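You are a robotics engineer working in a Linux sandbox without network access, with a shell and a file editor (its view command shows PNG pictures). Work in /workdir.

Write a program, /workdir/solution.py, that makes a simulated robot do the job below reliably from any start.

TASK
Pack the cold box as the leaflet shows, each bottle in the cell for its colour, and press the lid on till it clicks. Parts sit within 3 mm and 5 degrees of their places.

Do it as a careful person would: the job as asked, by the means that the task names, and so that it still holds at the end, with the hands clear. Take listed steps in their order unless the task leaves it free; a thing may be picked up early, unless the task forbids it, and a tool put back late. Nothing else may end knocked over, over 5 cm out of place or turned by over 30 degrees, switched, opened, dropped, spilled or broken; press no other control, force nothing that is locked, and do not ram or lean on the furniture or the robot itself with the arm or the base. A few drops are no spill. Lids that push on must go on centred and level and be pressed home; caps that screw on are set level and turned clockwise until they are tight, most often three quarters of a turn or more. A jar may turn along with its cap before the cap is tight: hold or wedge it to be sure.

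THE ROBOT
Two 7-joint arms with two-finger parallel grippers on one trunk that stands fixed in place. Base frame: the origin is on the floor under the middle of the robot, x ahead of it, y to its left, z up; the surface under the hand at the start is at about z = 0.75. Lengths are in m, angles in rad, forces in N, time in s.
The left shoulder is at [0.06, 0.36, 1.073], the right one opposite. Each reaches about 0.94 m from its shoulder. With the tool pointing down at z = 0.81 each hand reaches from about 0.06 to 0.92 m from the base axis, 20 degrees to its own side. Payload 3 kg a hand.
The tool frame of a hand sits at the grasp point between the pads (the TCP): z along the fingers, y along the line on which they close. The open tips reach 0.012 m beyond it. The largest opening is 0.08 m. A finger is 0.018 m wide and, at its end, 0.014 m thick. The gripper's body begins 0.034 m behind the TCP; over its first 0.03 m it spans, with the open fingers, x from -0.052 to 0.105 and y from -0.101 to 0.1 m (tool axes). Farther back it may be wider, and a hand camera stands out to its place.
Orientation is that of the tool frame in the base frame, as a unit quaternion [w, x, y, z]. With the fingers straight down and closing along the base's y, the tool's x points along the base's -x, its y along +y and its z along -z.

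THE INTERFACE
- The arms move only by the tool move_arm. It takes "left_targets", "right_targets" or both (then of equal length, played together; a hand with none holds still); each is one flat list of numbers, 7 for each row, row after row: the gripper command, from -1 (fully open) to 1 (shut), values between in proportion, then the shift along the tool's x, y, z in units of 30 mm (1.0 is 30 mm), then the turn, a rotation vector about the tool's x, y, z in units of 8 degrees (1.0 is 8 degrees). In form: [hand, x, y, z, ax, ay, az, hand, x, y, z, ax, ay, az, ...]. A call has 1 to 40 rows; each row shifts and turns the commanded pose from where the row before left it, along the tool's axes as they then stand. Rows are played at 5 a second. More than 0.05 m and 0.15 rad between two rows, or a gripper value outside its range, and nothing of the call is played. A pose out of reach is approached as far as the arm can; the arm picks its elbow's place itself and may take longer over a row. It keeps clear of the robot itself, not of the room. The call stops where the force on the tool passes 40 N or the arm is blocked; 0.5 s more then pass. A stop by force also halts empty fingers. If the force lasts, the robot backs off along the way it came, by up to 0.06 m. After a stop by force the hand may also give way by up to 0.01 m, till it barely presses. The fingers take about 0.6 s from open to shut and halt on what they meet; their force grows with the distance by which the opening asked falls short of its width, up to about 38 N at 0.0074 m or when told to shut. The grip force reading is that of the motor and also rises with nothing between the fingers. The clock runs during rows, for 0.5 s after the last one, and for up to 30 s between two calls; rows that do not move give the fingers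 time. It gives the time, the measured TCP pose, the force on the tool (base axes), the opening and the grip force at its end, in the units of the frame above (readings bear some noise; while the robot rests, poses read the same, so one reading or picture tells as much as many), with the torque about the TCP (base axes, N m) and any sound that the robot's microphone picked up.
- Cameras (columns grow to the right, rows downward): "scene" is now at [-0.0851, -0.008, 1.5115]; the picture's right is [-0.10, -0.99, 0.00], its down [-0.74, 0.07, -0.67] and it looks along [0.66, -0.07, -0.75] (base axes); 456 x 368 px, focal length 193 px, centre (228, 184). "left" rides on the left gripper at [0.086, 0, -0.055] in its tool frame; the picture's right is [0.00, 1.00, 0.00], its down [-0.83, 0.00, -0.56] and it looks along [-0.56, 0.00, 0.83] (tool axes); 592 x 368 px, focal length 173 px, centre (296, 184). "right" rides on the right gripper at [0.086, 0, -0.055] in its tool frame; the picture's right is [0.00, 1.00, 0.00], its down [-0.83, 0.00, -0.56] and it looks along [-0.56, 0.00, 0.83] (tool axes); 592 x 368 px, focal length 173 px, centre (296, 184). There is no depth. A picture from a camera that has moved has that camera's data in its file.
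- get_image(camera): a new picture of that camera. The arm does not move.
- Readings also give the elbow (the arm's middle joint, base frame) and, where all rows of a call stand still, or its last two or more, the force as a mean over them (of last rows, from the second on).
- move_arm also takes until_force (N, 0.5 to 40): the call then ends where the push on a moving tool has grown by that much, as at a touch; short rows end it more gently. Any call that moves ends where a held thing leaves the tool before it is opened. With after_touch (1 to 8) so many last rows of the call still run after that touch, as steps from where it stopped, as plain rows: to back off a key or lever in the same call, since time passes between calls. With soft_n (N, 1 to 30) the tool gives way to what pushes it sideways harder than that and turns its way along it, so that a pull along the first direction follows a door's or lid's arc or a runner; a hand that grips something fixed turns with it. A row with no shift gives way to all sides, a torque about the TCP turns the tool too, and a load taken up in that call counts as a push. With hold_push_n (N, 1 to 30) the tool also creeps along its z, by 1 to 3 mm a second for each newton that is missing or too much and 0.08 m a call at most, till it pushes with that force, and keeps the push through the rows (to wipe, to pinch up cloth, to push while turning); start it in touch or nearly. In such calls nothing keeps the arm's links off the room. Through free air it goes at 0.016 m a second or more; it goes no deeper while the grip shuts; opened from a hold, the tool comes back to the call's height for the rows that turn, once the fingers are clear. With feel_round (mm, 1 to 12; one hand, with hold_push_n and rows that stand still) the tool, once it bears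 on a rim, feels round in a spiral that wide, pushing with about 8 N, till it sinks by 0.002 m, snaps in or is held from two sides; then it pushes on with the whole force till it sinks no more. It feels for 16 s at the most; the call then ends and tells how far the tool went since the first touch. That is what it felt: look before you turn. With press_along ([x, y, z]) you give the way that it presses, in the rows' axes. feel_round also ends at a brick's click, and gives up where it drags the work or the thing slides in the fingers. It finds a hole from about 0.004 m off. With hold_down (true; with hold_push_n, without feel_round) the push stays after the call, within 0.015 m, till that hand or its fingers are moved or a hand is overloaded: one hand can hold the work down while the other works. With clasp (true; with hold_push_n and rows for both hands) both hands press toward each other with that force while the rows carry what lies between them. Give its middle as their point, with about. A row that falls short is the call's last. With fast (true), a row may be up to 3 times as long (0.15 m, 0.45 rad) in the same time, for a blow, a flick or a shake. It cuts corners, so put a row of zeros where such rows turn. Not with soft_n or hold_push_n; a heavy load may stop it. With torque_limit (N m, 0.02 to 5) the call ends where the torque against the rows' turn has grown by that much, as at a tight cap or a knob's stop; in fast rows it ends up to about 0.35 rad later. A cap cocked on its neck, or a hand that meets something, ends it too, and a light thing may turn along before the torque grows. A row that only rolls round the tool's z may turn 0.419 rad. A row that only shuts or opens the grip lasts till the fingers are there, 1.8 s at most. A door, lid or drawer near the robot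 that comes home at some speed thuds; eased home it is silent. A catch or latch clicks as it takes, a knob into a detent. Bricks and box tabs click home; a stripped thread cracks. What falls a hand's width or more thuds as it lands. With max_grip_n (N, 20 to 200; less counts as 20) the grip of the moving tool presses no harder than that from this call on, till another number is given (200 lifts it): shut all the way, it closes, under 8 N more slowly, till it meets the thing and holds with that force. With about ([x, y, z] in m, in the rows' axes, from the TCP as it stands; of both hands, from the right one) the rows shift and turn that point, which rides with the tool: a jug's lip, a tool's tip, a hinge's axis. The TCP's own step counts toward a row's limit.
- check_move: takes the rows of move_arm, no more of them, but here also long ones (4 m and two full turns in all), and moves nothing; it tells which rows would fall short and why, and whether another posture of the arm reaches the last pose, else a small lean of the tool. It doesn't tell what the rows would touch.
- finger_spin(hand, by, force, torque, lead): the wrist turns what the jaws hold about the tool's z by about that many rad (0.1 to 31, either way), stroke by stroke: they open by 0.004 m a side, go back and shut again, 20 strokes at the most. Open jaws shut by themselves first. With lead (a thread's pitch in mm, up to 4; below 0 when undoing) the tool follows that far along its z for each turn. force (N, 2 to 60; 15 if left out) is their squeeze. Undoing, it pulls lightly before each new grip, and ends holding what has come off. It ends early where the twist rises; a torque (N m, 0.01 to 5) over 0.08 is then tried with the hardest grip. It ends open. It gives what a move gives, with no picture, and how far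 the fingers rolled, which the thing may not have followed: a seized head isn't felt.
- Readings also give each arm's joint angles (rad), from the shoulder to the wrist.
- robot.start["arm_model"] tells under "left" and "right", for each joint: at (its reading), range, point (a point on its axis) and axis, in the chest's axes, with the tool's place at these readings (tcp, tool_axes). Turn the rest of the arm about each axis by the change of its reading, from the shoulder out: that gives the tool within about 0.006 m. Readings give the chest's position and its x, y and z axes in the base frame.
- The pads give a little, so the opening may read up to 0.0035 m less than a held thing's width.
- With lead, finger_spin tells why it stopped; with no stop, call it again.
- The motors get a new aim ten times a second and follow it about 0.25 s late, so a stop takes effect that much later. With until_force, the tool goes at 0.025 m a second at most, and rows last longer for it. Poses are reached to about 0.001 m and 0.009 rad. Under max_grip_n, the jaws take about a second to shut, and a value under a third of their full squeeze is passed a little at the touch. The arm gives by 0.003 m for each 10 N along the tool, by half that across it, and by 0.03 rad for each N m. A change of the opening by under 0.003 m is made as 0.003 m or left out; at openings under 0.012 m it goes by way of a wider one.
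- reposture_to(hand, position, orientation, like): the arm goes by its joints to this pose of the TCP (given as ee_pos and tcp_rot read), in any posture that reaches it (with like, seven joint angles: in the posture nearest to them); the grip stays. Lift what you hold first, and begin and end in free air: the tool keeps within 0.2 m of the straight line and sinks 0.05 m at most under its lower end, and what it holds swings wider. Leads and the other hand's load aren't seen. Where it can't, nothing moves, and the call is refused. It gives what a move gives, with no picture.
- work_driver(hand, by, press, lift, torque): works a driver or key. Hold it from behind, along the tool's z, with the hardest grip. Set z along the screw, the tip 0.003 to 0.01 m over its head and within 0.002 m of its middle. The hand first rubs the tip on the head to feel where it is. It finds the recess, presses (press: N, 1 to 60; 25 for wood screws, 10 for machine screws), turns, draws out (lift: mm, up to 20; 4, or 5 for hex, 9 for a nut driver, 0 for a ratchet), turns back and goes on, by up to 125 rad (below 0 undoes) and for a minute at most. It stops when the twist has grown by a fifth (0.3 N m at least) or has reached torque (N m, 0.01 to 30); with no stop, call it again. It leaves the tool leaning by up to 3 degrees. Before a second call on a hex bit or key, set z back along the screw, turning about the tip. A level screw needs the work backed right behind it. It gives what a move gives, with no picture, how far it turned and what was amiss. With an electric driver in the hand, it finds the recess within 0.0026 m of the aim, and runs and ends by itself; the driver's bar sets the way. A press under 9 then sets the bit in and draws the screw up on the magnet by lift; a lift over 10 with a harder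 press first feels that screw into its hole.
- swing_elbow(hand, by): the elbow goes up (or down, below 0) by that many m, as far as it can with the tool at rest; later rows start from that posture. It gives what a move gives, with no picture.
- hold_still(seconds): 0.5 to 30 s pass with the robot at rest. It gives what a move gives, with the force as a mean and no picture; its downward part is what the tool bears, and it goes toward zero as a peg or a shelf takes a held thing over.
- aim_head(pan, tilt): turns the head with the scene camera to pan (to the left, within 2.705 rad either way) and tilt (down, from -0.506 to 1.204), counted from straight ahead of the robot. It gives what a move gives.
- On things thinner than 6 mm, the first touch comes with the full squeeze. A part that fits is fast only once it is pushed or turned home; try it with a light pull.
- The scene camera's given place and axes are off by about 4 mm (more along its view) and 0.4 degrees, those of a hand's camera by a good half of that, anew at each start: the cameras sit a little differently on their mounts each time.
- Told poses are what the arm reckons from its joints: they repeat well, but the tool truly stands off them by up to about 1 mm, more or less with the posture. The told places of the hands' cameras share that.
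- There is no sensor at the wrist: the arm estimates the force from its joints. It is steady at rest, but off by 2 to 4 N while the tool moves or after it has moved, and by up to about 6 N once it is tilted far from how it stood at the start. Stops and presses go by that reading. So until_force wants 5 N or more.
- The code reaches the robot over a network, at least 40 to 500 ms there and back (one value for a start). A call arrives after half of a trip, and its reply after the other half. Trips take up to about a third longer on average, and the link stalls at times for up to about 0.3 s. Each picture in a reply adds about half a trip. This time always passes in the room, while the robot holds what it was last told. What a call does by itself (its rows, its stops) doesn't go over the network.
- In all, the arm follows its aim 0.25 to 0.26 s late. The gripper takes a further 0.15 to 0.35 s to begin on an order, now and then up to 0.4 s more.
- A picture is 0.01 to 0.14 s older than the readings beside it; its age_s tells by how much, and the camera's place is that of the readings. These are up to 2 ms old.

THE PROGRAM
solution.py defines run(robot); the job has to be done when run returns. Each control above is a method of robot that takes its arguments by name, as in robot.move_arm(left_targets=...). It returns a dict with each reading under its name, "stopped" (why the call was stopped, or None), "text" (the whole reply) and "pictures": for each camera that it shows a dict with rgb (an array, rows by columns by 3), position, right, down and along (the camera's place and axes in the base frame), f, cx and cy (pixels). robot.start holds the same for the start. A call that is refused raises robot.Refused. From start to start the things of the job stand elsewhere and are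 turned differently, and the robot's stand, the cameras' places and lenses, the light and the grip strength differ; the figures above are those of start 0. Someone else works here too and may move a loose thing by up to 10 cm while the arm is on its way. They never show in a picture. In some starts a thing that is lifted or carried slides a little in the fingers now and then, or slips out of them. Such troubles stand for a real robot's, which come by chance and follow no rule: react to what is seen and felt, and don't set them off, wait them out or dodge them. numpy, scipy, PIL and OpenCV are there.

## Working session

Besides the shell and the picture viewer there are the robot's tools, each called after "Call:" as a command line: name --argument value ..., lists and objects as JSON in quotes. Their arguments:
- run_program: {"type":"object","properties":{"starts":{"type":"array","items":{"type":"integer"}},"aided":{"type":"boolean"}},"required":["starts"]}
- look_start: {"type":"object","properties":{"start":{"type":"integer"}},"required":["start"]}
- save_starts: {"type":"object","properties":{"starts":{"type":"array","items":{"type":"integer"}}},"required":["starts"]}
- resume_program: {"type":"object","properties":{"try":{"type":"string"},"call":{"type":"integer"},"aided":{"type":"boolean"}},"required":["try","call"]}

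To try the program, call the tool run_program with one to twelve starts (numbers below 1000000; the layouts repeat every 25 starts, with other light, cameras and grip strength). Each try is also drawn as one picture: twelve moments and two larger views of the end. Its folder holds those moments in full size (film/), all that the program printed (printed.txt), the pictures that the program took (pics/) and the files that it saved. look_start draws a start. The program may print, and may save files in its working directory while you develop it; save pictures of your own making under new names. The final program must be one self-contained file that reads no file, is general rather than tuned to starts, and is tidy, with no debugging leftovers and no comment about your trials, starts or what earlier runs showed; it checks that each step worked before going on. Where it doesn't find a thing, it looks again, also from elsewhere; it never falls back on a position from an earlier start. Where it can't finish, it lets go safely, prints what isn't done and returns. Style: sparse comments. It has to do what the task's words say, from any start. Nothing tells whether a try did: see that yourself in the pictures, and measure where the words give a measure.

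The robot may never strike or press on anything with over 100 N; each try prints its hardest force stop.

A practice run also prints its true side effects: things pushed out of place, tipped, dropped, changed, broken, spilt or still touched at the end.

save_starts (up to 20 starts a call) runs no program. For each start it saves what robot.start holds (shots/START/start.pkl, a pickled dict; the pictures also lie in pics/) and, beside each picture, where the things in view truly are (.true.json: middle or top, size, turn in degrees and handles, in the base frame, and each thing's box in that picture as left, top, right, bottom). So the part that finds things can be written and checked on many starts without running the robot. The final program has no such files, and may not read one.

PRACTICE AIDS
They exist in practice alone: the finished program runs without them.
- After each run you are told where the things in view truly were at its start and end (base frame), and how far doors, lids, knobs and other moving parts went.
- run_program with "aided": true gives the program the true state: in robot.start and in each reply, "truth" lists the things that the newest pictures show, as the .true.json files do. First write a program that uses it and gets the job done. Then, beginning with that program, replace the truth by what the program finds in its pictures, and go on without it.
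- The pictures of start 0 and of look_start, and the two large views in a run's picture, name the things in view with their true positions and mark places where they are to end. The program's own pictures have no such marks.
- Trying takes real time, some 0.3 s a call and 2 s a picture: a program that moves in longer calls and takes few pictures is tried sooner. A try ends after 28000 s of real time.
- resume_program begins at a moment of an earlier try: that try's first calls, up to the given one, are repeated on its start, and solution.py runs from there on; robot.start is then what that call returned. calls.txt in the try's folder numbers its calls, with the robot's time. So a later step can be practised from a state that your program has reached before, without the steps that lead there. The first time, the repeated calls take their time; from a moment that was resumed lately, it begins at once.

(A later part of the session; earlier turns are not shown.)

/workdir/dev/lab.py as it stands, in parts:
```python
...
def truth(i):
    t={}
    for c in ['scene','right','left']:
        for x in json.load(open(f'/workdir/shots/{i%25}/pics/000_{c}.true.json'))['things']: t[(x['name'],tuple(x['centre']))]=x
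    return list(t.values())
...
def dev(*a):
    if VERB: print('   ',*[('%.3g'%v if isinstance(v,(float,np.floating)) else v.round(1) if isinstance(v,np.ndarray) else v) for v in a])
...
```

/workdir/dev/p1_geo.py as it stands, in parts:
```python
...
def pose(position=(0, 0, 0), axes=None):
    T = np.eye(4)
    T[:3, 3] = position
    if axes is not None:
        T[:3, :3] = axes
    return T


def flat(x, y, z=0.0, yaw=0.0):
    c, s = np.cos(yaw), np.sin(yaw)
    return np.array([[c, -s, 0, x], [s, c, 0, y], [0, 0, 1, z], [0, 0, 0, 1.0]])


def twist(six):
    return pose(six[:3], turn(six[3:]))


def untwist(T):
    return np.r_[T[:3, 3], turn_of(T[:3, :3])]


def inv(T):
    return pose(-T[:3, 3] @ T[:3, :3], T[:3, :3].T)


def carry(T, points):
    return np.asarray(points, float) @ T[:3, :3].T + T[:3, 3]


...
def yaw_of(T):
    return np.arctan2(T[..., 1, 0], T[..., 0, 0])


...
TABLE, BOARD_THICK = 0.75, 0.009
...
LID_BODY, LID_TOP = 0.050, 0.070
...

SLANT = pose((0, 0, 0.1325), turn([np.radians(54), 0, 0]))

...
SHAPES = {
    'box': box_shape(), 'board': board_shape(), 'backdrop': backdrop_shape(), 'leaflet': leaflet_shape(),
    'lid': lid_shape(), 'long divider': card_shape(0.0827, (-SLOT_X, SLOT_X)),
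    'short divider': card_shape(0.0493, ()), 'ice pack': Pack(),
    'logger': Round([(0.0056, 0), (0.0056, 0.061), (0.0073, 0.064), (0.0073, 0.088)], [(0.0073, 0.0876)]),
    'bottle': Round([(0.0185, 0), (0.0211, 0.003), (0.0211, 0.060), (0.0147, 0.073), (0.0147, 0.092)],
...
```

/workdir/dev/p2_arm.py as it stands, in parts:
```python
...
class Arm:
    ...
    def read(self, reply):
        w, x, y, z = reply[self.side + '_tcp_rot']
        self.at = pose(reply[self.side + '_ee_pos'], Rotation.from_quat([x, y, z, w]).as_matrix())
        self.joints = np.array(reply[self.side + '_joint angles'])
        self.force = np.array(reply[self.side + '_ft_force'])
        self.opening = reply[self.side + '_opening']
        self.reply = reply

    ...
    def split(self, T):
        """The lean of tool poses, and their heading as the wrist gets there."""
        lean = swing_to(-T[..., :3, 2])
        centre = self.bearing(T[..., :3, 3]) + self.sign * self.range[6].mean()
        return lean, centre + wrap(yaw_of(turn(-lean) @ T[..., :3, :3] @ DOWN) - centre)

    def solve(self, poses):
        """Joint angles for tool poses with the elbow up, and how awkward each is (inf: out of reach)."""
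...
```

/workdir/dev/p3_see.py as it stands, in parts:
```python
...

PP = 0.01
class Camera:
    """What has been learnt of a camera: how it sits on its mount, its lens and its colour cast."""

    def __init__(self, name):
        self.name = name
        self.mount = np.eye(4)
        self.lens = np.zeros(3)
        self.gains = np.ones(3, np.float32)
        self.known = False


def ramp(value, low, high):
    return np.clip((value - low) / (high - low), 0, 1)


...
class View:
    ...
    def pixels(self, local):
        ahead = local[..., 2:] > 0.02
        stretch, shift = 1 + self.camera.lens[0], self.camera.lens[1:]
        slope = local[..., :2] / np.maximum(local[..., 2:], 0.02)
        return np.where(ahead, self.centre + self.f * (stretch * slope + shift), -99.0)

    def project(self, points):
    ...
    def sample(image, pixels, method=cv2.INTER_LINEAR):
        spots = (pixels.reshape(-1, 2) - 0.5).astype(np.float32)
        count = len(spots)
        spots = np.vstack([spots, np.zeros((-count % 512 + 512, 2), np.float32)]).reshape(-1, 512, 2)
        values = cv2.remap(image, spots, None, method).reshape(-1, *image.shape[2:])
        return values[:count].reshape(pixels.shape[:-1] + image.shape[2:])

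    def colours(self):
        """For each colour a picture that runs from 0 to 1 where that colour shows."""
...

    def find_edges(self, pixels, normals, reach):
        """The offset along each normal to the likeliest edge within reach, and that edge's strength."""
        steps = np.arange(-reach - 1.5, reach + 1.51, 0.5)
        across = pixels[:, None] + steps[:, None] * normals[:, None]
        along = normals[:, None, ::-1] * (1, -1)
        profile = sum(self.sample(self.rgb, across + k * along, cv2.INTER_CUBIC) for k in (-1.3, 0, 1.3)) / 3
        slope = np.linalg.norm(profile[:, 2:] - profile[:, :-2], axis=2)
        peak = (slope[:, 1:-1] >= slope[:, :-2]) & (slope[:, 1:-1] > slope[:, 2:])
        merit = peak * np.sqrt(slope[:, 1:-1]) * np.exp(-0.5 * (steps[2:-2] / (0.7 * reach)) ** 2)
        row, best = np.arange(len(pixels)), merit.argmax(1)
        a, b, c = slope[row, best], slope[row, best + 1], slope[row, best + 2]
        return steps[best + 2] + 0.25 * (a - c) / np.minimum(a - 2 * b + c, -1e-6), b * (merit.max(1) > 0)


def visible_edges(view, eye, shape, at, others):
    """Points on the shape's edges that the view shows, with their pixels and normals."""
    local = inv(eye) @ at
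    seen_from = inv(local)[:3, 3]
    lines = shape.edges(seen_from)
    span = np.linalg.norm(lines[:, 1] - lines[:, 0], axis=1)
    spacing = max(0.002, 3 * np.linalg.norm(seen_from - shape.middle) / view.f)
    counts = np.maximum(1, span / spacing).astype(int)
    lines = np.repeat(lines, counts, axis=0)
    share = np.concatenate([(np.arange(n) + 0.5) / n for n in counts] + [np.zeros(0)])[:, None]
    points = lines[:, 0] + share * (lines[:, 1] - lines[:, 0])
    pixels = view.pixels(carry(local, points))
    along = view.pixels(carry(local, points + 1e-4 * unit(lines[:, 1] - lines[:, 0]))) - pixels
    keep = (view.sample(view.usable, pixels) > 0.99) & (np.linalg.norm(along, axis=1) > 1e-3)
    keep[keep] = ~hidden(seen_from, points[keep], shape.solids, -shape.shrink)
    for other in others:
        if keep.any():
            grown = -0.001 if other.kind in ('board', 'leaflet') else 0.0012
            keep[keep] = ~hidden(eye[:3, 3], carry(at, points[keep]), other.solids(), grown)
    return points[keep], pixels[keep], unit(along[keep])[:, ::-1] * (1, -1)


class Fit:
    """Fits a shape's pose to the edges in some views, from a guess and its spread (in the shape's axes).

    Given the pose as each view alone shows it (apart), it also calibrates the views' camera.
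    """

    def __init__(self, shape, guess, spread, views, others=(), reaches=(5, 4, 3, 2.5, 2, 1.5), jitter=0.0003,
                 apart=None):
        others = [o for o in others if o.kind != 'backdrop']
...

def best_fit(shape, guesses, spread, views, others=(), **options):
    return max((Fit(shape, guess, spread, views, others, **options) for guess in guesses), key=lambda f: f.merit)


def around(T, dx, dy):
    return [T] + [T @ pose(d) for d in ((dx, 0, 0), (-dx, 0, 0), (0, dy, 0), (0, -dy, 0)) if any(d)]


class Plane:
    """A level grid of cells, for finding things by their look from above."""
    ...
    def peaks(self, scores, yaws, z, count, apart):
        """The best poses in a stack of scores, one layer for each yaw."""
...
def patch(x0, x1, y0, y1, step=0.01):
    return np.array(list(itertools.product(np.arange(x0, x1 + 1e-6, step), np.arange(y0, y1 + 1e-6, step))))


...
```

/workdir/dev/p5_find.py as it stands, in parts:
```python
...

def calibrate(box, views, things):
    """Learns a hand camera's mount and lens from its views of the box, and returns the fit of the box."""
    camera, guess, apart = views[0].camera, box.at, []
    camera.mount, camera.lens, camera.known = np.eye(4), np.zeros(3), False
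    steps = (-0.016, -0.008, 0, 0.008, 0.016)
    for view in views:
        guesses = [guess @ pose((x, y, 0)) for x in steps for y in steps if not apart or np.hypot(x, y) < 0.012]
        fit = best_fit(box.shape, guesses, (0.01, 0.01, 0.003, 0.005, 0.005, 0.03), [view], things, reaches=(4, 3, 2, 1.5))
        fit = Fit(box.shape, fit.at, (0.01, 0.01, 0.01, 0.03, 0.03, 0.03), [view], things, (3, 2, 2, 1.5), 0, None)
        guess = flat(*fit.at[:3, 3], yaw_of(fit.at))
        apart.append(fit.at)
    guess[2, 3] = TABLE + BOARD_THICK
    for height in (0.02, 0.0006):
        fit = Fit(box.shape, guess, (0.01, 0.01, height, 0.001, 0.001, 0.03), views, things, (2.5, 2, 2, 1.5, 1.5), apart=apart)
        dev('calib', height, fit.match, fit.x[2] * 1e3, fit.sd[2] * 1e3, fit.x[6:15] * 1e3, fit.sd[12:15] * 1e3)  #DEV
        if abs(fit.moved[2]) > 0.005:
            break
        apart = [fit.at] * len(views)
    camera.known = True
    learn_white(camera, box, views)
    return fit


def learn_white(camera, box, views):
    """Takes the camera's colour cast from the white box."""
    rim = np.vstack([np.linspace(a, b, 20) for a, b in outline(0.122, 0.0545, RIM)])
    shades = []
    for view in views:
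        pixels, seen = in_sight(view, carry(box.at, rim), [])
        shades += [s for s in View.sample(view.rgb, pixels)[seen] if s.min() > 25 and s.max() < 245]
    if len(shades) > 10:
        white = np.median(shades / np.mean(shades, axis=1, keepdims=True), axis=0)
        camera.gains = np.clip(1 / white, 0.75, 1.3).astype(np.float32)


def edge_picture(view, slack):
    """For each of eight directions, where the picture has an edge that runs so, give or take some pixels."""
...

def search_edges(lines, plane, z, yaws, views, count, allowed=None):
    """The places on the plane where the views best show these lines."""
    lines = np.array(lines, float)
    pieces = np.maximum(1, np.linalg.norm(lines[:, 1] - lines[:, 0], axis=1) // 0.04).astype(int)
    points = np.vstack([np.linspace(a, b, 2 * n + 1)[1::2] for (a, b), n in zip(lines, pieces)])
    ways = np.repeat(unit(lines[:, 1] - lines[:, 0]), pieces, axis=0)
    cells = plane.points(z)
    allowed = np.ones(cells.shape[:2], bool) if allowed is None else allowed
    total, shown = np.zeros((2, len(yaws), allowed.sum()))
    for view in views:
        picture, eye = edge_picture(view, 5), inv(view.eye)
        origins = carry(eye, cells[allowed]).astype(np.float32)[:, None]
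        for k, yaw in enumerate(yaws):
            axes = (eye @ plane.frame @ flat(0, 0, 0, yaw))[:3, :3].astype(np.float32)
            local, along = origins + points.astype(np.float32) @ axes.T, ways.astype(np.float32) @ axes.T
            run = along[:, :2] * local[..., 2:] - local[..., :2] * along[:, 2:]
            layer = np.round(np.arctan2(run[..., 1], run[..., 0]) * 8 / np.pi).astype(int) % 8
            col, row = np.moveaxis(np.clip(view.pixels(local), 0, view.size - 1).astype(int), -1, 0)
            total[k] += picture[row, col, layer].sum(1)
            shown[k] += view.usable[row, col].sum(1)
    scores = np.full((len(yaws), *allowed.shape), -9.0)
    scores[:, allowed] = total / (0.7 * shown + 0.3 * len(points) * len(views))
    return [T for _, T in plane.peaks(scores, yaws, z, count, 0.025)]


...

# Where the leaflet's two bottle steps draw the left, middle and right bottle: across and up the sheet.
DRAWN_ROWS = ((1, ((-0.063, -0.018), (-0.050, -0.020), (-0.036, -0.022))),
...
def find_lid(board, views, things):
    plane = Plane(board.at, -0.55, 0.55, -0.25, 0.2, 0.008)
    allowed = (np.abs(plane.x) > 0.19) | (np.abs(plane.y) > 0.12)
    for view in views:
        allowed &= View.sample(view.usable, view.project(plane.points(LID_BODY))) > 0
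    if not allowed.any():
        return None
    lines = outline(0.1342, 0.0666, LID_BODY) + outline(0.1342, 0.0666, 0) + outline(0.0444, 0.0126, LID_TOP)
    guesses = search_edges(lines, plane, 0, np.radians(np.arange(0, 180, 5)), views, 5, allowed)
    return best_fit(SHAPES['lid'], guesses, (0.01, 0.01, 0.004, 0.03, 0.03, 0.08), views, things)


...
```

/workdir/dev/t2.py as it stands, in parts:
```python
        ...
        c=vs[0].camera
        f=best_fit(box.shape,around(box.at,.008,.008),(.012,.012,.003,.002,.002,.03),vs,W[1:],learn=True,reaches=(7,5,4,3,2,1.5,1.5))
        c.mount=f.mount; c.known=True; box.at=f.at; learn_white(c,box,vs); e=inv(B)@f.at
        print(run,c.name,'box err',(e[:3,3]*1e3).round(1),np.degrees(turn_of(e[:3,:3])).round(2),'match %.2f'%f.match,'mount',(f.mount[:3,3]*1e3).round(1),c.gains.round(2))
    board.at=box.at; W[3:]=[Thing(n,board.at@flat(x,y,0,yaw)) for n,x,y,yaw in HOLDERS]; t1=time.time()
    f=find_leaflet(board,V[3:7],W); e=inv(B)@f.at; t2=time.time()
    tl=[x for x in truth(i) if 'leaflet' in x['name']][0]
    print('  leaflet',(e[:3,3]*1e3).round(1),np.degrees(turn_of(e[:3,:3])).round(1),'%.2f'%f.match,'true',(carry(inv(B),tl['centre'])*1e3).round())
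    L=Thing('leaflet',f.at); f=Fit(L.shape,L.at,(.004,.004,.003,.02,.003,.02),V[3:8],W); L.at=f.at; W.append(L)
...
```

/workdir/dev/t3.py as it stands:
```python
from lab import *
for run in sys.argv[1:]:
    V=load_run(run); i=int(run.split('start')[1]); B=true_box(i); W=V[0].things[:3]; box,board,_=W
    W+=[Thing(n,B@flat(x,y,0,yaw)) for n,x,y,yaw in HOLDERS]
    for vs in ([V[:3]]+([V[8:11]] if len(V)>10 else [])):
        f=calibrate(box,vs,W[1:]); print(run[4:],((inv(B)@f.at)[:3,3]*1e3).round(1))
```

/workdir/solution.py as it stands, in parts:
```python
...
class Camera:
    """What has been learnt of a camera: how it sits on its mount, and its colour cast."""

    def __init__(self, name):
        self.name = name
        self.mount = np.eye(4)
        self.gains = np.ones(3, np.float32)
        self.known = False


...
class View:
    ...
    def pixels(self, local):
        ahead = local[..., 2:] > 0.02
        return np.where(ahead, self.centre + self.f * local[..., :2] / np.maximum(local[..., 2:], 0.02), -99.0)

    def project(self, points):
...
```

View /workdir/v/a.png

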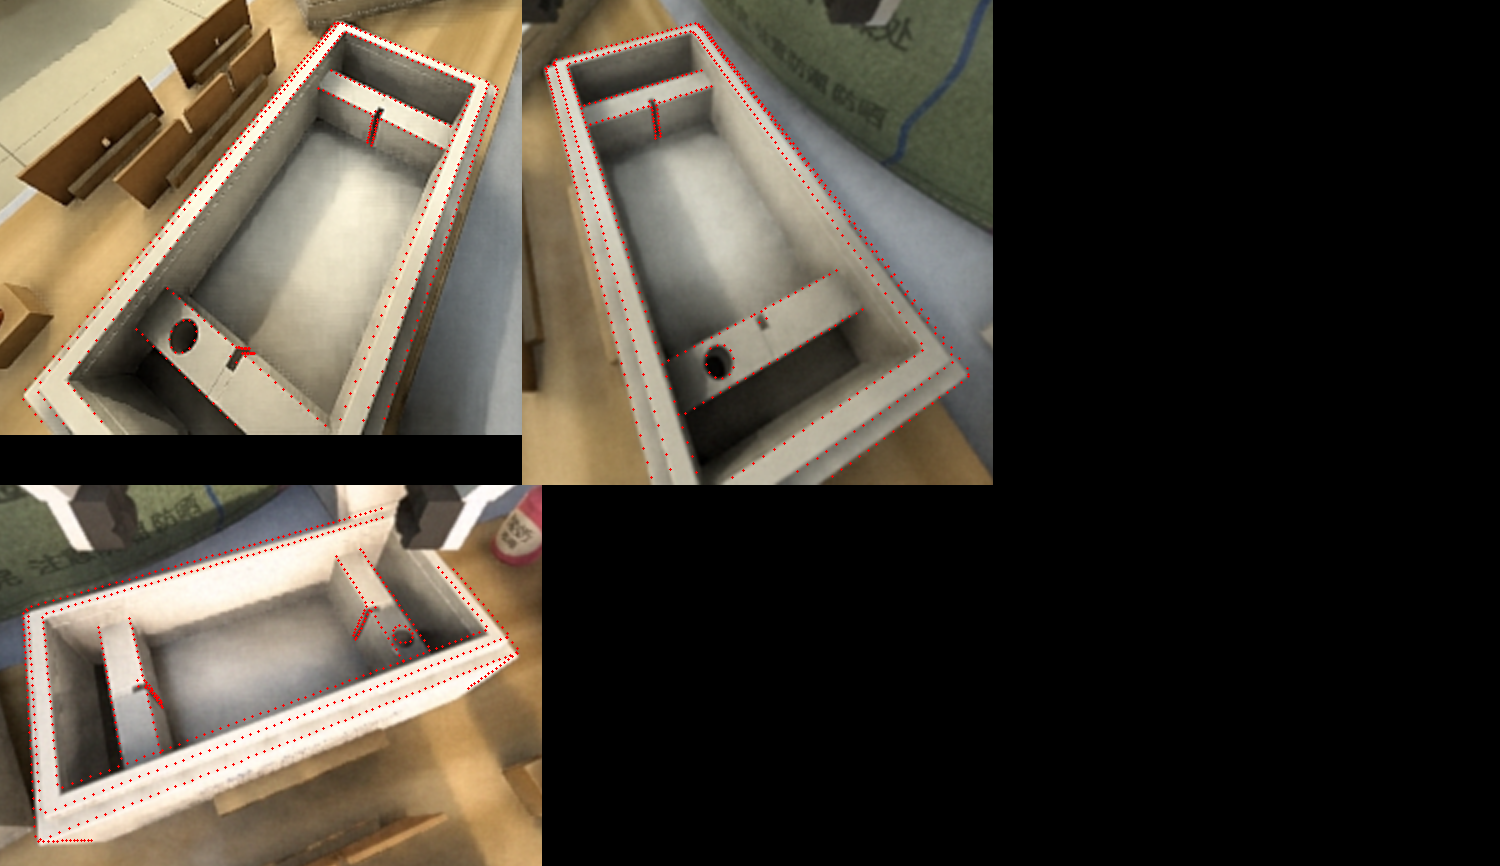

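```bash
cd /workdir/dev; python - <<'E'
s=open('p3_see.py').read()
s=s.replace("PP = 0.01\n","")
s=s.replace('''how it sits on its mount, its lens and its colour cast."""''','''how it sits on its mount, and its colour cast."""''')
s=s.replace("        self.lens = np.zeros(3)\n","")
s=s.replace("""        stretch, shift = 1 + self.camera.lens[0], self.camera.lens[1:]
        slope = local[..., :2] / np.maximum(local[..., 2:], 0.02)
        return np.where(ahead, self.centre + self.f * (stretch * slope + shift), -99.0)
""","""        return np.where(ahead, self.centre + self.f * local[..., :2] / np.maximum(local[..., 2:], 0.02), -99.0)
""")
a=s.index("    def find_edges("); b=s.index("def visible_edges")
s=s[:a]+'''    def slopes(self, pixels, normals, reach):
        """How fast the picture changes along each normal, in half pixels to just beyond reach; and the peaks."""
        steps = np.arange(-reach - 1.5, reach + 1.51, 0.5)
        across = pixels[:, None] + steps[:, None] * normals[:, None]
        along = normals[:, None, ::-1] * (1, -1)
        profile = sum(self.sample(self.rgb, across + k * along, cv2.INTER_CUBIC) for k in (-1.3, 0, 1.3)) / 3
        slope = np.linalg.norm(profile[:, 2:] - profile[:, :-2], axis=2)
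        return slope, (slope[:, 1:-1] >= slope[:, :-2]) & (slope[:, 1:-1] > slope[:, 2:])

    def find_edges(self, pixels, normals, reach):
        """The offset along each normal to the likeliest edge within reach, and that edge's strength."""
        slope, peak = self.slopes(pixels, normals, reach)
        steps = np.arange(-reach - 0.5, reach + 0.51, 0.5)
        merit = peak * np.sqrt(slope[:, 1:-1]) * np.exp(-0.5 * (steps / (0.7 * reach)) ** 2)
        row, best = np.arange(len(pixels)), merit.argmax(1)
        a, b, c = slope[row, best], slope[row, best + 1], slope[row, best + 2]
        return steps[best] + 0.25 * (a - c) / np.minimum(a - 2 * b + c, -1e-6), b * (merit.max(1) > 0)


'''+s[b:]
a=s.index("class Fit:"); b=s.index("def best_fit")
s=s[:a]+'''def worth(strength):
    return 0.6 * ramp(strength, 2.5, 7) + 0.4 * ramp(strength, 7, 25)


def best_shift(edges, effects):
    """A search over the unknowns, counted in their spreads, for the values that put most points on edges.

    Each row of edges marks the edges along one point's normal; effects tell how the unknowns move it.
    """
    random = np.random.default_rng(0)
    _, sizes, ways = np.linalg.svd(effects / np.sqrt(len(effects)), full_matrices=False)
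    ways, sizes = ways[sizes > 0.15], sizes[sizes > 0.15]
    moves = (2 * ways @ effects.T).astype(np.float32)
    rows, last = np.arange(len(edges)) * edges.shape[1], edges.shape[1] - 1
    trials = random.normal(size=(3000, len(ways))) * random.uniform(0.3, 1.3, (3000, 1))
    for blur, kept in ((1.5, 40), (1.2, 24), (1.0, 12), (0.8, 6), (0.7, 3), (0.6, 1)):
        table = np.zeros_like(edges)
        for k in range(-int(5 * blur), int(5 * blur) + 1):
            np.maximum(table, np.roll(edges, k, 1) * np.exp(-0.5 * (k / 2 / blur) ** 2), out=table)
        table[:, [0, -1]] = 0
        spots = np.clip(trials.astype(np.float32) @ moves + last / 2 + 0.5, 0, last).astype(int)
        scores = table.ravel()[rows + spots].sum(1) - 0.7 * (trials ** 2).sum(1)
        best = trials[np.argsort(-scores)[:kept]]
        steps = random.normal(size=(1200 // kept, *best.shape)) * np.minimum(0.5, 0.5 * blur / sizes)
        trials = np.vstack([best, *(best + steps)])
    return best[0] @ ways


class Fit:
    """Fits a shape's pose to the edges in some views, from a guess and its spread (in the shape's axes).

    Given the pose as each view alone shows it (apart), it also fits the mount of the views' camera.
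    """

    def __init__(self, shape, guess, spread, views, others=(), jitter=0.0003, apart=None):
        self.shape, self.guess, self.views, self.apart = shape, guess, views, apart
        self.others = [o for o in others if o.kind != 'backdrop']
        sigma = [*spread, *(MOUNT_SPREAD if apart else [0] * 6)]
        for view in views:
            known = view.camera.known or apart
            sigma += [jitter] * 3 + [2 * jitter] * 3 if known else MOUNT_SPREAD
        sigma = np.array(sigma) + 1e-7
        self.x = np.zeros(len(sigma))
        if apart:
            self.x[12:] = np.concatenate([untwist(inv(v.told) @ guess @ inv(T) @ v.eye) for v, T in zip(views, apart)])
        else:
            self.search(sigma)
        for reach in (2.5, 2, 1.5, 1.5):
            H, g, hits = np.diag(sigma ** -2), -self.x / sigma ** 2, [np.zeros((2, 0))]
            for view, pixels, normals, J in self.samples():
                offset, strength = view.find_edges(pixels, normals, reach)
                weight = ramp(strength, 2, 14) / (1 + (offset / (0.3 * reach)) ** 2) / 0.6 ** 2
                H += J.T @ (J * weight[:, None])
                g += J.T @ (weight * offset)
                hits.append(np.array([ramp(strength, 2.5, 6), worth(strength)]) * ramp(np.abs(offset), 1.0, 0.6))
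            self.x += np.linalg.solve(H, g)
        self.at, self.moved, self.mount = self.placed(), self.x[:6], twist(self.x[6:12])
        self.doubt = np.sqrt(np.diag(np.linalg.inv(H)))[:6]
        hits = np.hstack(hits)
        self.count = hits.shape[1]
        self.match = hits[0].sum() / (self.count + 5)
        self.merit = hits[1].sum() - 0.3 * self.count - 0.5 * np.sum((self.moved / sigma[:6]) ** 2)

    def placed(self):
        centre = pose(self.shape.middle)
        return self.guess @ centre @ twist(self.x[:6]) @ inv(centre)

    def samples(self):
        """For each view: edge pixels, their normals, and how the unknowns move them along these."""
        at = self.placed()
        for k, view in enumerate(self.views):
            own = slice(12 + 6 * k, 18 + 6 * k)
            eye = (view.told if self.apart else view.eye) @ twist(self.x[6:12] + self.x[own])
            points, pixels, normals = visible_edges(view, eye, self.shape, at, self.others)
            if len(points) > 3:
                local = inv(eye) @ at
                seen = carry(local, points)
                a = np.c_[normals, -(normals * seen[:, :2]).sum(1) / seen[:, 2]] * view.f / seen[:, 2:]
                J = np.zeros((len(points), len(self.x)))
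                J[:, :3] = a @ (inv(eye) @ self.guess)[:3, :3]
                J[:, 3:6] = np.cross(points - self.shape.middle, a @ local[:3, :3])
                J[:, 6:12] = J[:, own] = -np.c_[a, np.cross(seen, a)]
                yield view, pixels, normals, J

    def search(self, sigma):
        samples = list(self.samples())
        if samples:
            effects = np.vstack([J for *_, J in samples]) * sigma
            reach = int(np.clip(3 * np.percentile(np.linalg.norm(effects, axis=1), 80), 4, 30))
            slopes = [view.slopes(pixels, normals, reach) for view, pixels, normals, _ in samples]
            edges = np.vstack([peak * worth(slope[:, 1:-1]) for slope, peak in slopes])
            thin = len(edges) // 300 + 1
            self.x += sigma * best_shift(edges[::thin], effects[::thin])


'''+s[b:]
s=s.replace("def ramp(","MOUNT_SPREAD = [0.002, 0.002, 0.0045, 0.004, 0.004, 0.004]\n\n\ndef ramp(",1)
open('p3_see.py','w').write(s)
s=open('p5_find.py').read()
a=s.index("def calibrate("); b=s.index("def learn_white(")
s=s[:a]+'''def calibrate(box, views, things):
    """Learns a hand camera's mount from its views of the box, and returns the fit of the box."""
    camera = views[0].camera
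    camera.mount, camera.known = np.eye(4), False
    spread = (0.008, 0.008, 0.003, 0.002, 0.002, 0.015)
    guess = max((Fit(box.shape, box.at, spread, [v], things) for v in views), key=lambda f: f.match).at
    apart = []
    for view in views:
        fit = best_fit(box.shape, [guess, box.at], spread, [view], things)
        apart.append(fit.at @ inv(view.eye @ twist(fit.x[12:18]) @ inv(view.eye) @ fit.at) @ fit.at)
    guess = flat(*guess[:2, 3], TABLE + BOARD_THICK, yaw_of(guess))
    for height in (0.02, 0.0006):
        fit = Fit(box.shape, guess, (0.01, 0.01, height, 0.001, 0.001, 0.03), views, things, apart=apart)
        dev('calib', height, fit.match, fit.x[2] * 1e3, fit.x[6:12] * 1e3)  #DEV
        camera.mount, apart = fit.mount, [fit.at] * len(views)
        if abs(fit.moved[2]) > 0.006:
            break
    camera.known = True
    learn_white(camera, box, views)
    return fit


'''+s[b:]
open('p5_find.py','w').write(s)
E
time python t3.py 006_start0 006_start4 007_start{2,5,7,8,13,26} | paste - - - | cut -c1-200
```

```text
    calib 0.02 0.9 -2.5 [ 0.8 -0.5  0.  -0.5  3.6  4.7]	    calib 0.0006 0.911 -0.142 [ 0.7  0.7 -2.  -1.1  3.1  4.7]	start0 [ 0.5  0.2 -0.1]
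    calib 0.02 0.899 -0.67 [ 2.3 -0.5  2.1  3.3 -1.  -3.8]	    calib 0.0006 0.899 -0.0367 [ 2.3 -0.2  1.6  3.2 -1.1 -3.5]	start0 [ 0.5 -0.1 -0. ]
    calib 0.02 0.938 1.01 [ 1.8  0.5 -2.1 -1.2 -2.2 -1.4]	    calib 0.0006 0.937 0.0567 [ 1.9 -0.  -1.3 -1.2 -2.1 -1.5]	start4 [ 0.4 -0.8  0.1]
    calib 0.02 0.974 -4.76 [0.4 0.6 2.6 2.3 1.8 0.6]	    calib 0.0006 0.974 -0.211 [ 0.3  3.4 -1.   2.   1.9  0.5]	start2 [ 1.3  0.1 -0.2]
    calib 0.02 0.975 1.37 [ 0.2  1.2  2.   5.3 -1.9 -1.6]	    calib 0.0006 0.975 0.146 [ 0.2  0.4  3.   5.2 -1.8 -1.7]	start2 [0.4 0.3 0.1]
    calib 0.02 0.926 -4.96 [-1.9 -0.5 -2.5  3.4 -2.6 -1.2]	    calib 0.0006 0.913 -0.24 [-1.9  2.7 -6.1  4.1 -2.1 -0.7]	start5 [ 1.5  0.5 -0.2]
    calib 0.02 0.848 -1.8 [ 0.4 -0.2 -0.6 -0.7  1.9 -0.3]	    calib 0.0006 0.841 -0.0621 [ 0.4  0.7 -2.1 -0.6  2.  -0.1]	start5 [ 0.7 -0.4 -0.1]
    calib 0.02 0.943 -2.52 [ 0.9  0.  -0.3 -1.4  0.4  1.2]	    calib 0.0006 0.944 -0.0848 [ 0.9  1.1 -2.4 -1.5  0.4  1.2]	start7 [-0.4 -0.6 -0.1]
    calib 0.02 0.929 -1.82 [-1.3 -0.3 -1.4  3.1 -1.3 -1.1]	    calib 0.0006 0.929 -0.106 [-1.4  0.6 -2.8  3.1 -1.5 -0.9]	start7 [-0.5 -0.3 -0.1]
    calib 0.02 0.979 -3.37 [ 0.7 -1.2 -3.1  3.4  0.7  2.5]	    calib 0.0006 0.979 -0.354 [ 0.6  0.6 -5.5  3.4  0.8  2.3]	start8 [ 0.3 -0.2 -0.4]
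    calib 0.02 0.942 -3.11 [-0.4  0.5  0.3  3.1  0.6 -2.4]	    calib 0.0006 0.942 -0.173 [-0.6  2.1 -2.2  3.2  0.2 -2.1]	start8 [ 1.  -0.7 -0.2]
    calib 0.02 0.931 -1.18 [-0.8  0.1  0.1  0.7 -2.6  0.5]	    calib 0.0006 0.932 -0.0395 [-0.8  0.6 -0.9  0.7 -2.6  0.6]	start13 [ 0.6 -1.7 -0. ]
    calib 0.02 0.947 -1.65 [-0.8  0.2  1.  -2.5  0.6  1.2]	    calib 0.0006 0.947 -0.0739 [-0.8  1.2 -0.2 -2.6  0.6  1.1]	start13 [ 0.9 -0.7 -0.1]
    calib 0.02 0.932 -0.462 [-0.2  0.2  0.5 -3.  -3.4 -2.2]	    calib 0.0006 0.932 -0.0152 [-0.2  0.4  0.1 -3.1 -3.4 -2.2]	start26 [-0.7 -0.7 -0. ]
real	0m4.450s
user	0m8.669s
sys	0m0.107s
```

```bash
cd /workdir/dev; python - <<'E'
s=open('p5_find.py').read()
s=s.replace('''def search_edges(lines, plane, z, yaws, views, count, allowed=None):
    """The places on the plane where the views best show these lines."""''','''def search_edges(lines, face, colour, plane, z, yaws, views, count, allowed):
    """The places on the plane where the views best show these lines, and this colour at the face's points."""''')
a=s.index("    cells = plane.points(z)\n    allowed"); b=s.index("# Where the leaflet's")
s=s[:a]+'''    cells = plane.points(z)[allowed]
    total, shown, coloured, looked = np.zeros((4, len(yaws), len(cells)))
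    for view in views:
        picture, tint, eye = edge_picture(view, 5), view.colours()[colour], inv(view.eye)
        origins = carry(eye, cells).astype(np.float32)[:, None]
        for k, yaw in enumerate(yaws):
            axes = (eye @ plane.frame @ flat(0, 0, 0, yaw))[:3, :3].T
            local = origins + (np.vstack([points, face]) @ axes).astype(np.float32)
            col, row = np.moveaxis(np.clip(view.pixels(local), 0, view.size - 1).astype(int), -1, 0)
            n, along = len(points), (ways @ axes).astype(np.float32)
            run = along[:, :2] * local[:, :n, 2:] - local[:, :n, :2] * along[:, 2:]
            layer = np.round(np.arctan2(run[..., 1], run[..., 0]) * 8 / np.pi).astype(int) % 8
            total[k] += picture[row[:, :n], col[:, :n], layer].mean(1)
            shown[k] += view.usable[row[:, :n], col[:, :n]].mean(1)
            coloured[k] += tint[row[:, n:], col[:, n:]].mean(1)
            looked[k] += view.usable[row[:, n:], col[:, n:]].mean(1)
    scores = np.full((len(yaws), *allowed.shape), -9.0)
    scores[:, allowed] = total / (shown + 0.5) + 0.6 * coloured / (looked + 0.5)
    return [T for _, T in plane.peaks(scores, yaws, z, count, 0.025)]


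def find_leaflet(board, views, things):
    plane, shape = Plane(board.at, -0.6, 0.7, 0.1, 0.45, 0.012), SHAPES['leaflet']
    face = carry(SLANT, np.insert(patch(-0.19, 0.19, -0.14, 0.14, 0.093), 2, 0, axis=1))
    guesses = search_edges(shape.lines, face, 'white', plane, -BOARD_THICK, np.radians(np.arange(-24, 25, 4)), views, 4,
                           np.ones(plane.x.shape, bool))
    return best_fit(shape, guesses, (0.012, 0.012, 0.002, 0.015, 0.003, 0.04), views, things)


'''+s[b:]
s=s.replace("""    guesses = search_edges(lines, plane, 0, np.radians(np.arange(0, 180, 5)), views, 5, allowed)""","""    face = np.insert(patch(-0.11, 0.11, -0.045, 0.045, 0.044), 2, LID_BODY, axis=1)
    guesses = search_edges(lines, face, 'white', plane, 0, np.radians(np.arange(0, 180, 5)), views, 5, allowed)""")
open('p5_find.py','w').write(s)
s=open('t2.py').read()
s=s.replace("""        f=best_fit(box.shape,around(box.at,.008,.008),(.012,.012,.003,.002,.002,.03),vs,W[1:],learn=True,reaches=(7,5,4,3,2,1.5,1.5))
        c.mount=f.mount; c.known=True; box.at=f.at; learn_white(c,box,vs); e=inv(B)@f.at
""","""        lab.VERB=False; f=calibrate(box,vs,W[1:]); box.at=f.at
""")
s='\n'.join(l for l in s.split('\n') if "'box err'" not in l)
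s=s.replace("tl=[x for x in truth(i) if 'leaflet' in x['name']][0]","tl=[x for x in V[7].truth if 'leaflet' in x['name']][0]").replace("print('  leaflet'","print(run,'leaflet'").replace("V[3:7],W)","V[:7],W)")
open('t2.py','w').write(s)
E
python t2.py 006_start0 006_start4 007_start{2,5,7,8,13,26}
```

```text
006_start0 leaflet [350.8 235.7  -5.3] [1.3 0.  0. ] 0.73 true [348. 235. 124.]
   []
    pink [-0.1 -0.3  0.4] tilt 0/0;    green [-0.6  0.1  0.3] tilt 0/0;    green [-0.6 -1.  -0.5] tilt 1/0;    pink [ 0.2 -0.7  0.2] tilt 0/0;    yellow [ 0.6 -0.9  0.3] tilt 43/43;    yellow [ 0.1 -0.3  0.1] tilt 91/90;6
  lid [ 0.2 -0.4  0.3] yaw err 0.4 tilt 0.7 match 0.82 times 0.6 1.5 2.5 0.8
006_start4 leaflet [351.  233.5  -5.6] [ 0.1  0.  -0. ] 0.83 true [348. 235. 124.]
   []
    pink [-0.5 -0.8 -0.3] tilt 1/0;    pink [-0.7 -0.1  0.5] tilt 0/0;    yellow [-0.9 -0.7 -0.2] tilt 0/0;    green [-0.3 -0.4  0.1] tilt 90/90;    green [-0.7 -0.4  1.1] tilt 91/90;    yellow [-1.2 -0.8  0.7] tilt 90/90;6
  lid [-0.2 -0.2  0.3] yaw err 0.1 tilt 0.3 match 0.88 times 0.3 1.5 2.6 0.9
007_start2 leaflet [347.1 241.3  -5.3] [ 0.9 -0.1 -0.2] 0.79 true [345. 240. 124.]
   []
    green [ 0.1 -0.9  0.3] tilt 0/0;    yellow [-0.6 -1.4  1. ] tilt 0/0;    green [ 0.3 -0.4  1.2] tilt 0/0;    pink [-0.3 -1.6  0.7] tilt 1/0;    pink [ 0.7 -0.5  0.4] tilt 0/0;    yellow [-0.3 -0.5  0.3] tilt 0/0;6
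  lid [ 1.9 -0.3  0.2] yaw err -0.6 tilt 0.4 match 0.90 times 0.6 1.6 2.7 1.0
007_start5 leaflet [350.5 233.3  -3.5] [ 0.9  0.1 -0. ] 0.80 true [349. 235. 124.]
   ['pink', 'yellow', 'green', 'yellow', 'green', 'pink']
    yellow [-1.7 -0.8 -0.1] tilt 1/0;    pink [-0.9 -0.4 -0.2] tilt 0/0;    pink [-0.9 -1.   0.1] tilt 1/0;    green [-1.6 -1.6 -0.2] tilt 0/0;    green [-1.  -0.2 -0.4] tilt 1/0;    yellow [-1.6  0.   1.7] tilt 43/42;6
  lid [ 0.4 -0.8 -0.3] yaw err -0.2 tilt 0.2 match 0.91 times 0.6 1.5 2.4 0.8
007_start7 leaflet [350.  252.7  -1.7] [ 0.4  0.  -0.2] 0.80 true [351. 254. 124.]
   ['pink', 'yellow', 'green', 'yellow', 'green', 'pink']
    pink [-1.2  0.2 -0.2] tilt 1/0;    pink [0.2 0.3 0.4] tilt 1/0;    green [-0.2 -0.1  0.3] tilt 0/0;    green [0.7 0.3 0.3] tilt 0/0;    yellow [ 1.1 -0.4  0.6] tilt 0/0;    yellow [-0.8  0.5 -0.1] tilt 1/0;6
  lid [ 0.2 -0.2  0. ] yaw err 0.4 tilt 0.6 match 0.93 times 0.6 1.5 2.9 0.9
007_start8 leaflet [349.6 235.4  -4.7] [ 0.8  0.1 -0. ] 0.76 true [349. 235. 124.]
   []
    pink [-0.4  0.  -0.1] tilt 0/0;    green [-0.3 -1.1 -0.6] tilt 1/0;    pink [ 0.1 -0.4  0.1] tilt 0/0;    green [-0.6 -0.4 -0.1] tilt 0/0;    yellow [-1.  -1.   0.1] tilt 90/90;    yellow [-0.2  0.4 -0.1] tilt 49/49;6
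  lid [-1.   0.3  0.1] yaw err -0.4 tilt 0.2 match 0.90 times 0.6 1.5 2.5 0.8
007_start13 leaflet [354.8 256.2  -5.2] [ 0.6 -0.  -0.9] 0.82 true [352. 259. 124.]
   []
    pink [-2.1  0.8  0.2] tilt 0/0;    pink [-2.2  1.6 -0. ] tilt 0/0;    green [-1.2  1.8  0.5] tilt 0/0;    yellow [-1.8  1.  -0.6] tilt 1/0;    yellow [-2.7  0.6  0.1] tilt 1/0;    green [-2.1  0.8 -1.5] tilt 62/61;6
  lid [-0.7 -0.5 -0.5] yaw err 0.5 tilt 0.2 match 0.91 times 0.6 1.4 2.9 1.0
007_start26 leaflet [349.2 233.9  -4.7] [ 0.6 -0.   0.1] 0.81 true [348. 235. 124.]
   ['pink', 'yellow', 'green', 'yellow', 'green', 'pink']
    pink [-0.3  0.7  0.4] tilt 0/0;    green [-0.1  0.6 -0.1] tilt 0/0;    pink [-0.  0.  1.] tilt 0/0;    yellow [-1.2  0.8  0.4] tilt 1/0;    yellow [-1.   0.3  0.2] tilt 1/0;    green [-0.6  0.1  0.2] tilt 0/0;6
  lid [-0.5  0.9 -0.5] yaw err 0.2 tilt 0.1 match 0.94 times 0.3 1.5 2.8 0.9
```

```bash
cd /workdir/dev; sed -i 's/SLANT = pose((0, 0, 0.1325), turn(\[np.radians(54), 0, 0\]))/SLANT = pose((0, 0, 0.138), turn([np.radians(55), 0, 0]))/' p1_geo.py; python t2.py 006_start0 006_start4 007_start{2,5,7,8,13,26} | grep -A1 leaflet | grep -v '^--'
```

```text
006_start0 leaflet [348.  231.5  -5.5] [1.7 0.1 0.2] 0.77 true [348. 235. 124.]
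   ['pink', 'yellow', 'green', 'yellow', 'green', 'pink']
006_start4 leaflet [349.2 229.6  -7. ] [0.2 0.3 0.1] 0.85 true [348. 235. 124.]
   ['pink', 'yellow', 'green', 'yellow', 'green', 'pink']
007_start2 leaflet [346.3 237.3  -6.7] [ 0.8  0.1 -0.1] 0.81 true [345. 240. 124.]
   ['pink', 'yellow', 'green', 'yellow', 'green', 'pink']
007_start5 leaflet [350.3 230.7  -5. ] [ 2.   0.1 -0. ] 0.81 true [349. 235. 124.]
   ['pink', 'yellow', 'green', 'yellow', 'green', 'pink']
007_start7 leaflet [349.7 250.5  -5.6] [ 0.5  0.1 -0.1] 0.80 true [351. 254. 124.]
   ['pink', 'yellow', 'green', 'yellow', 'green', 'pink']
007_start8 leaflet [347.9 232.2  -4.9] [2.2 0.3 0.2] 0.82 true [349. 235. 124.]
   ['pink', 'yellow', 'green', 'yellow', 'green', 'pink']
007_start13 leaflet [353.3 252.5  -5.7] [ 1.4  0.2 -0.7] 0.84 true [352. 259. 124.]
   []
007_start26 leaflet [347.1 230.   -5.8] [0.9 0.2 0.3] 0.86 true [348. 235. 124.]
   ['pink', 'yellow', 'green', 'yellow', 'green', 'pink']
```

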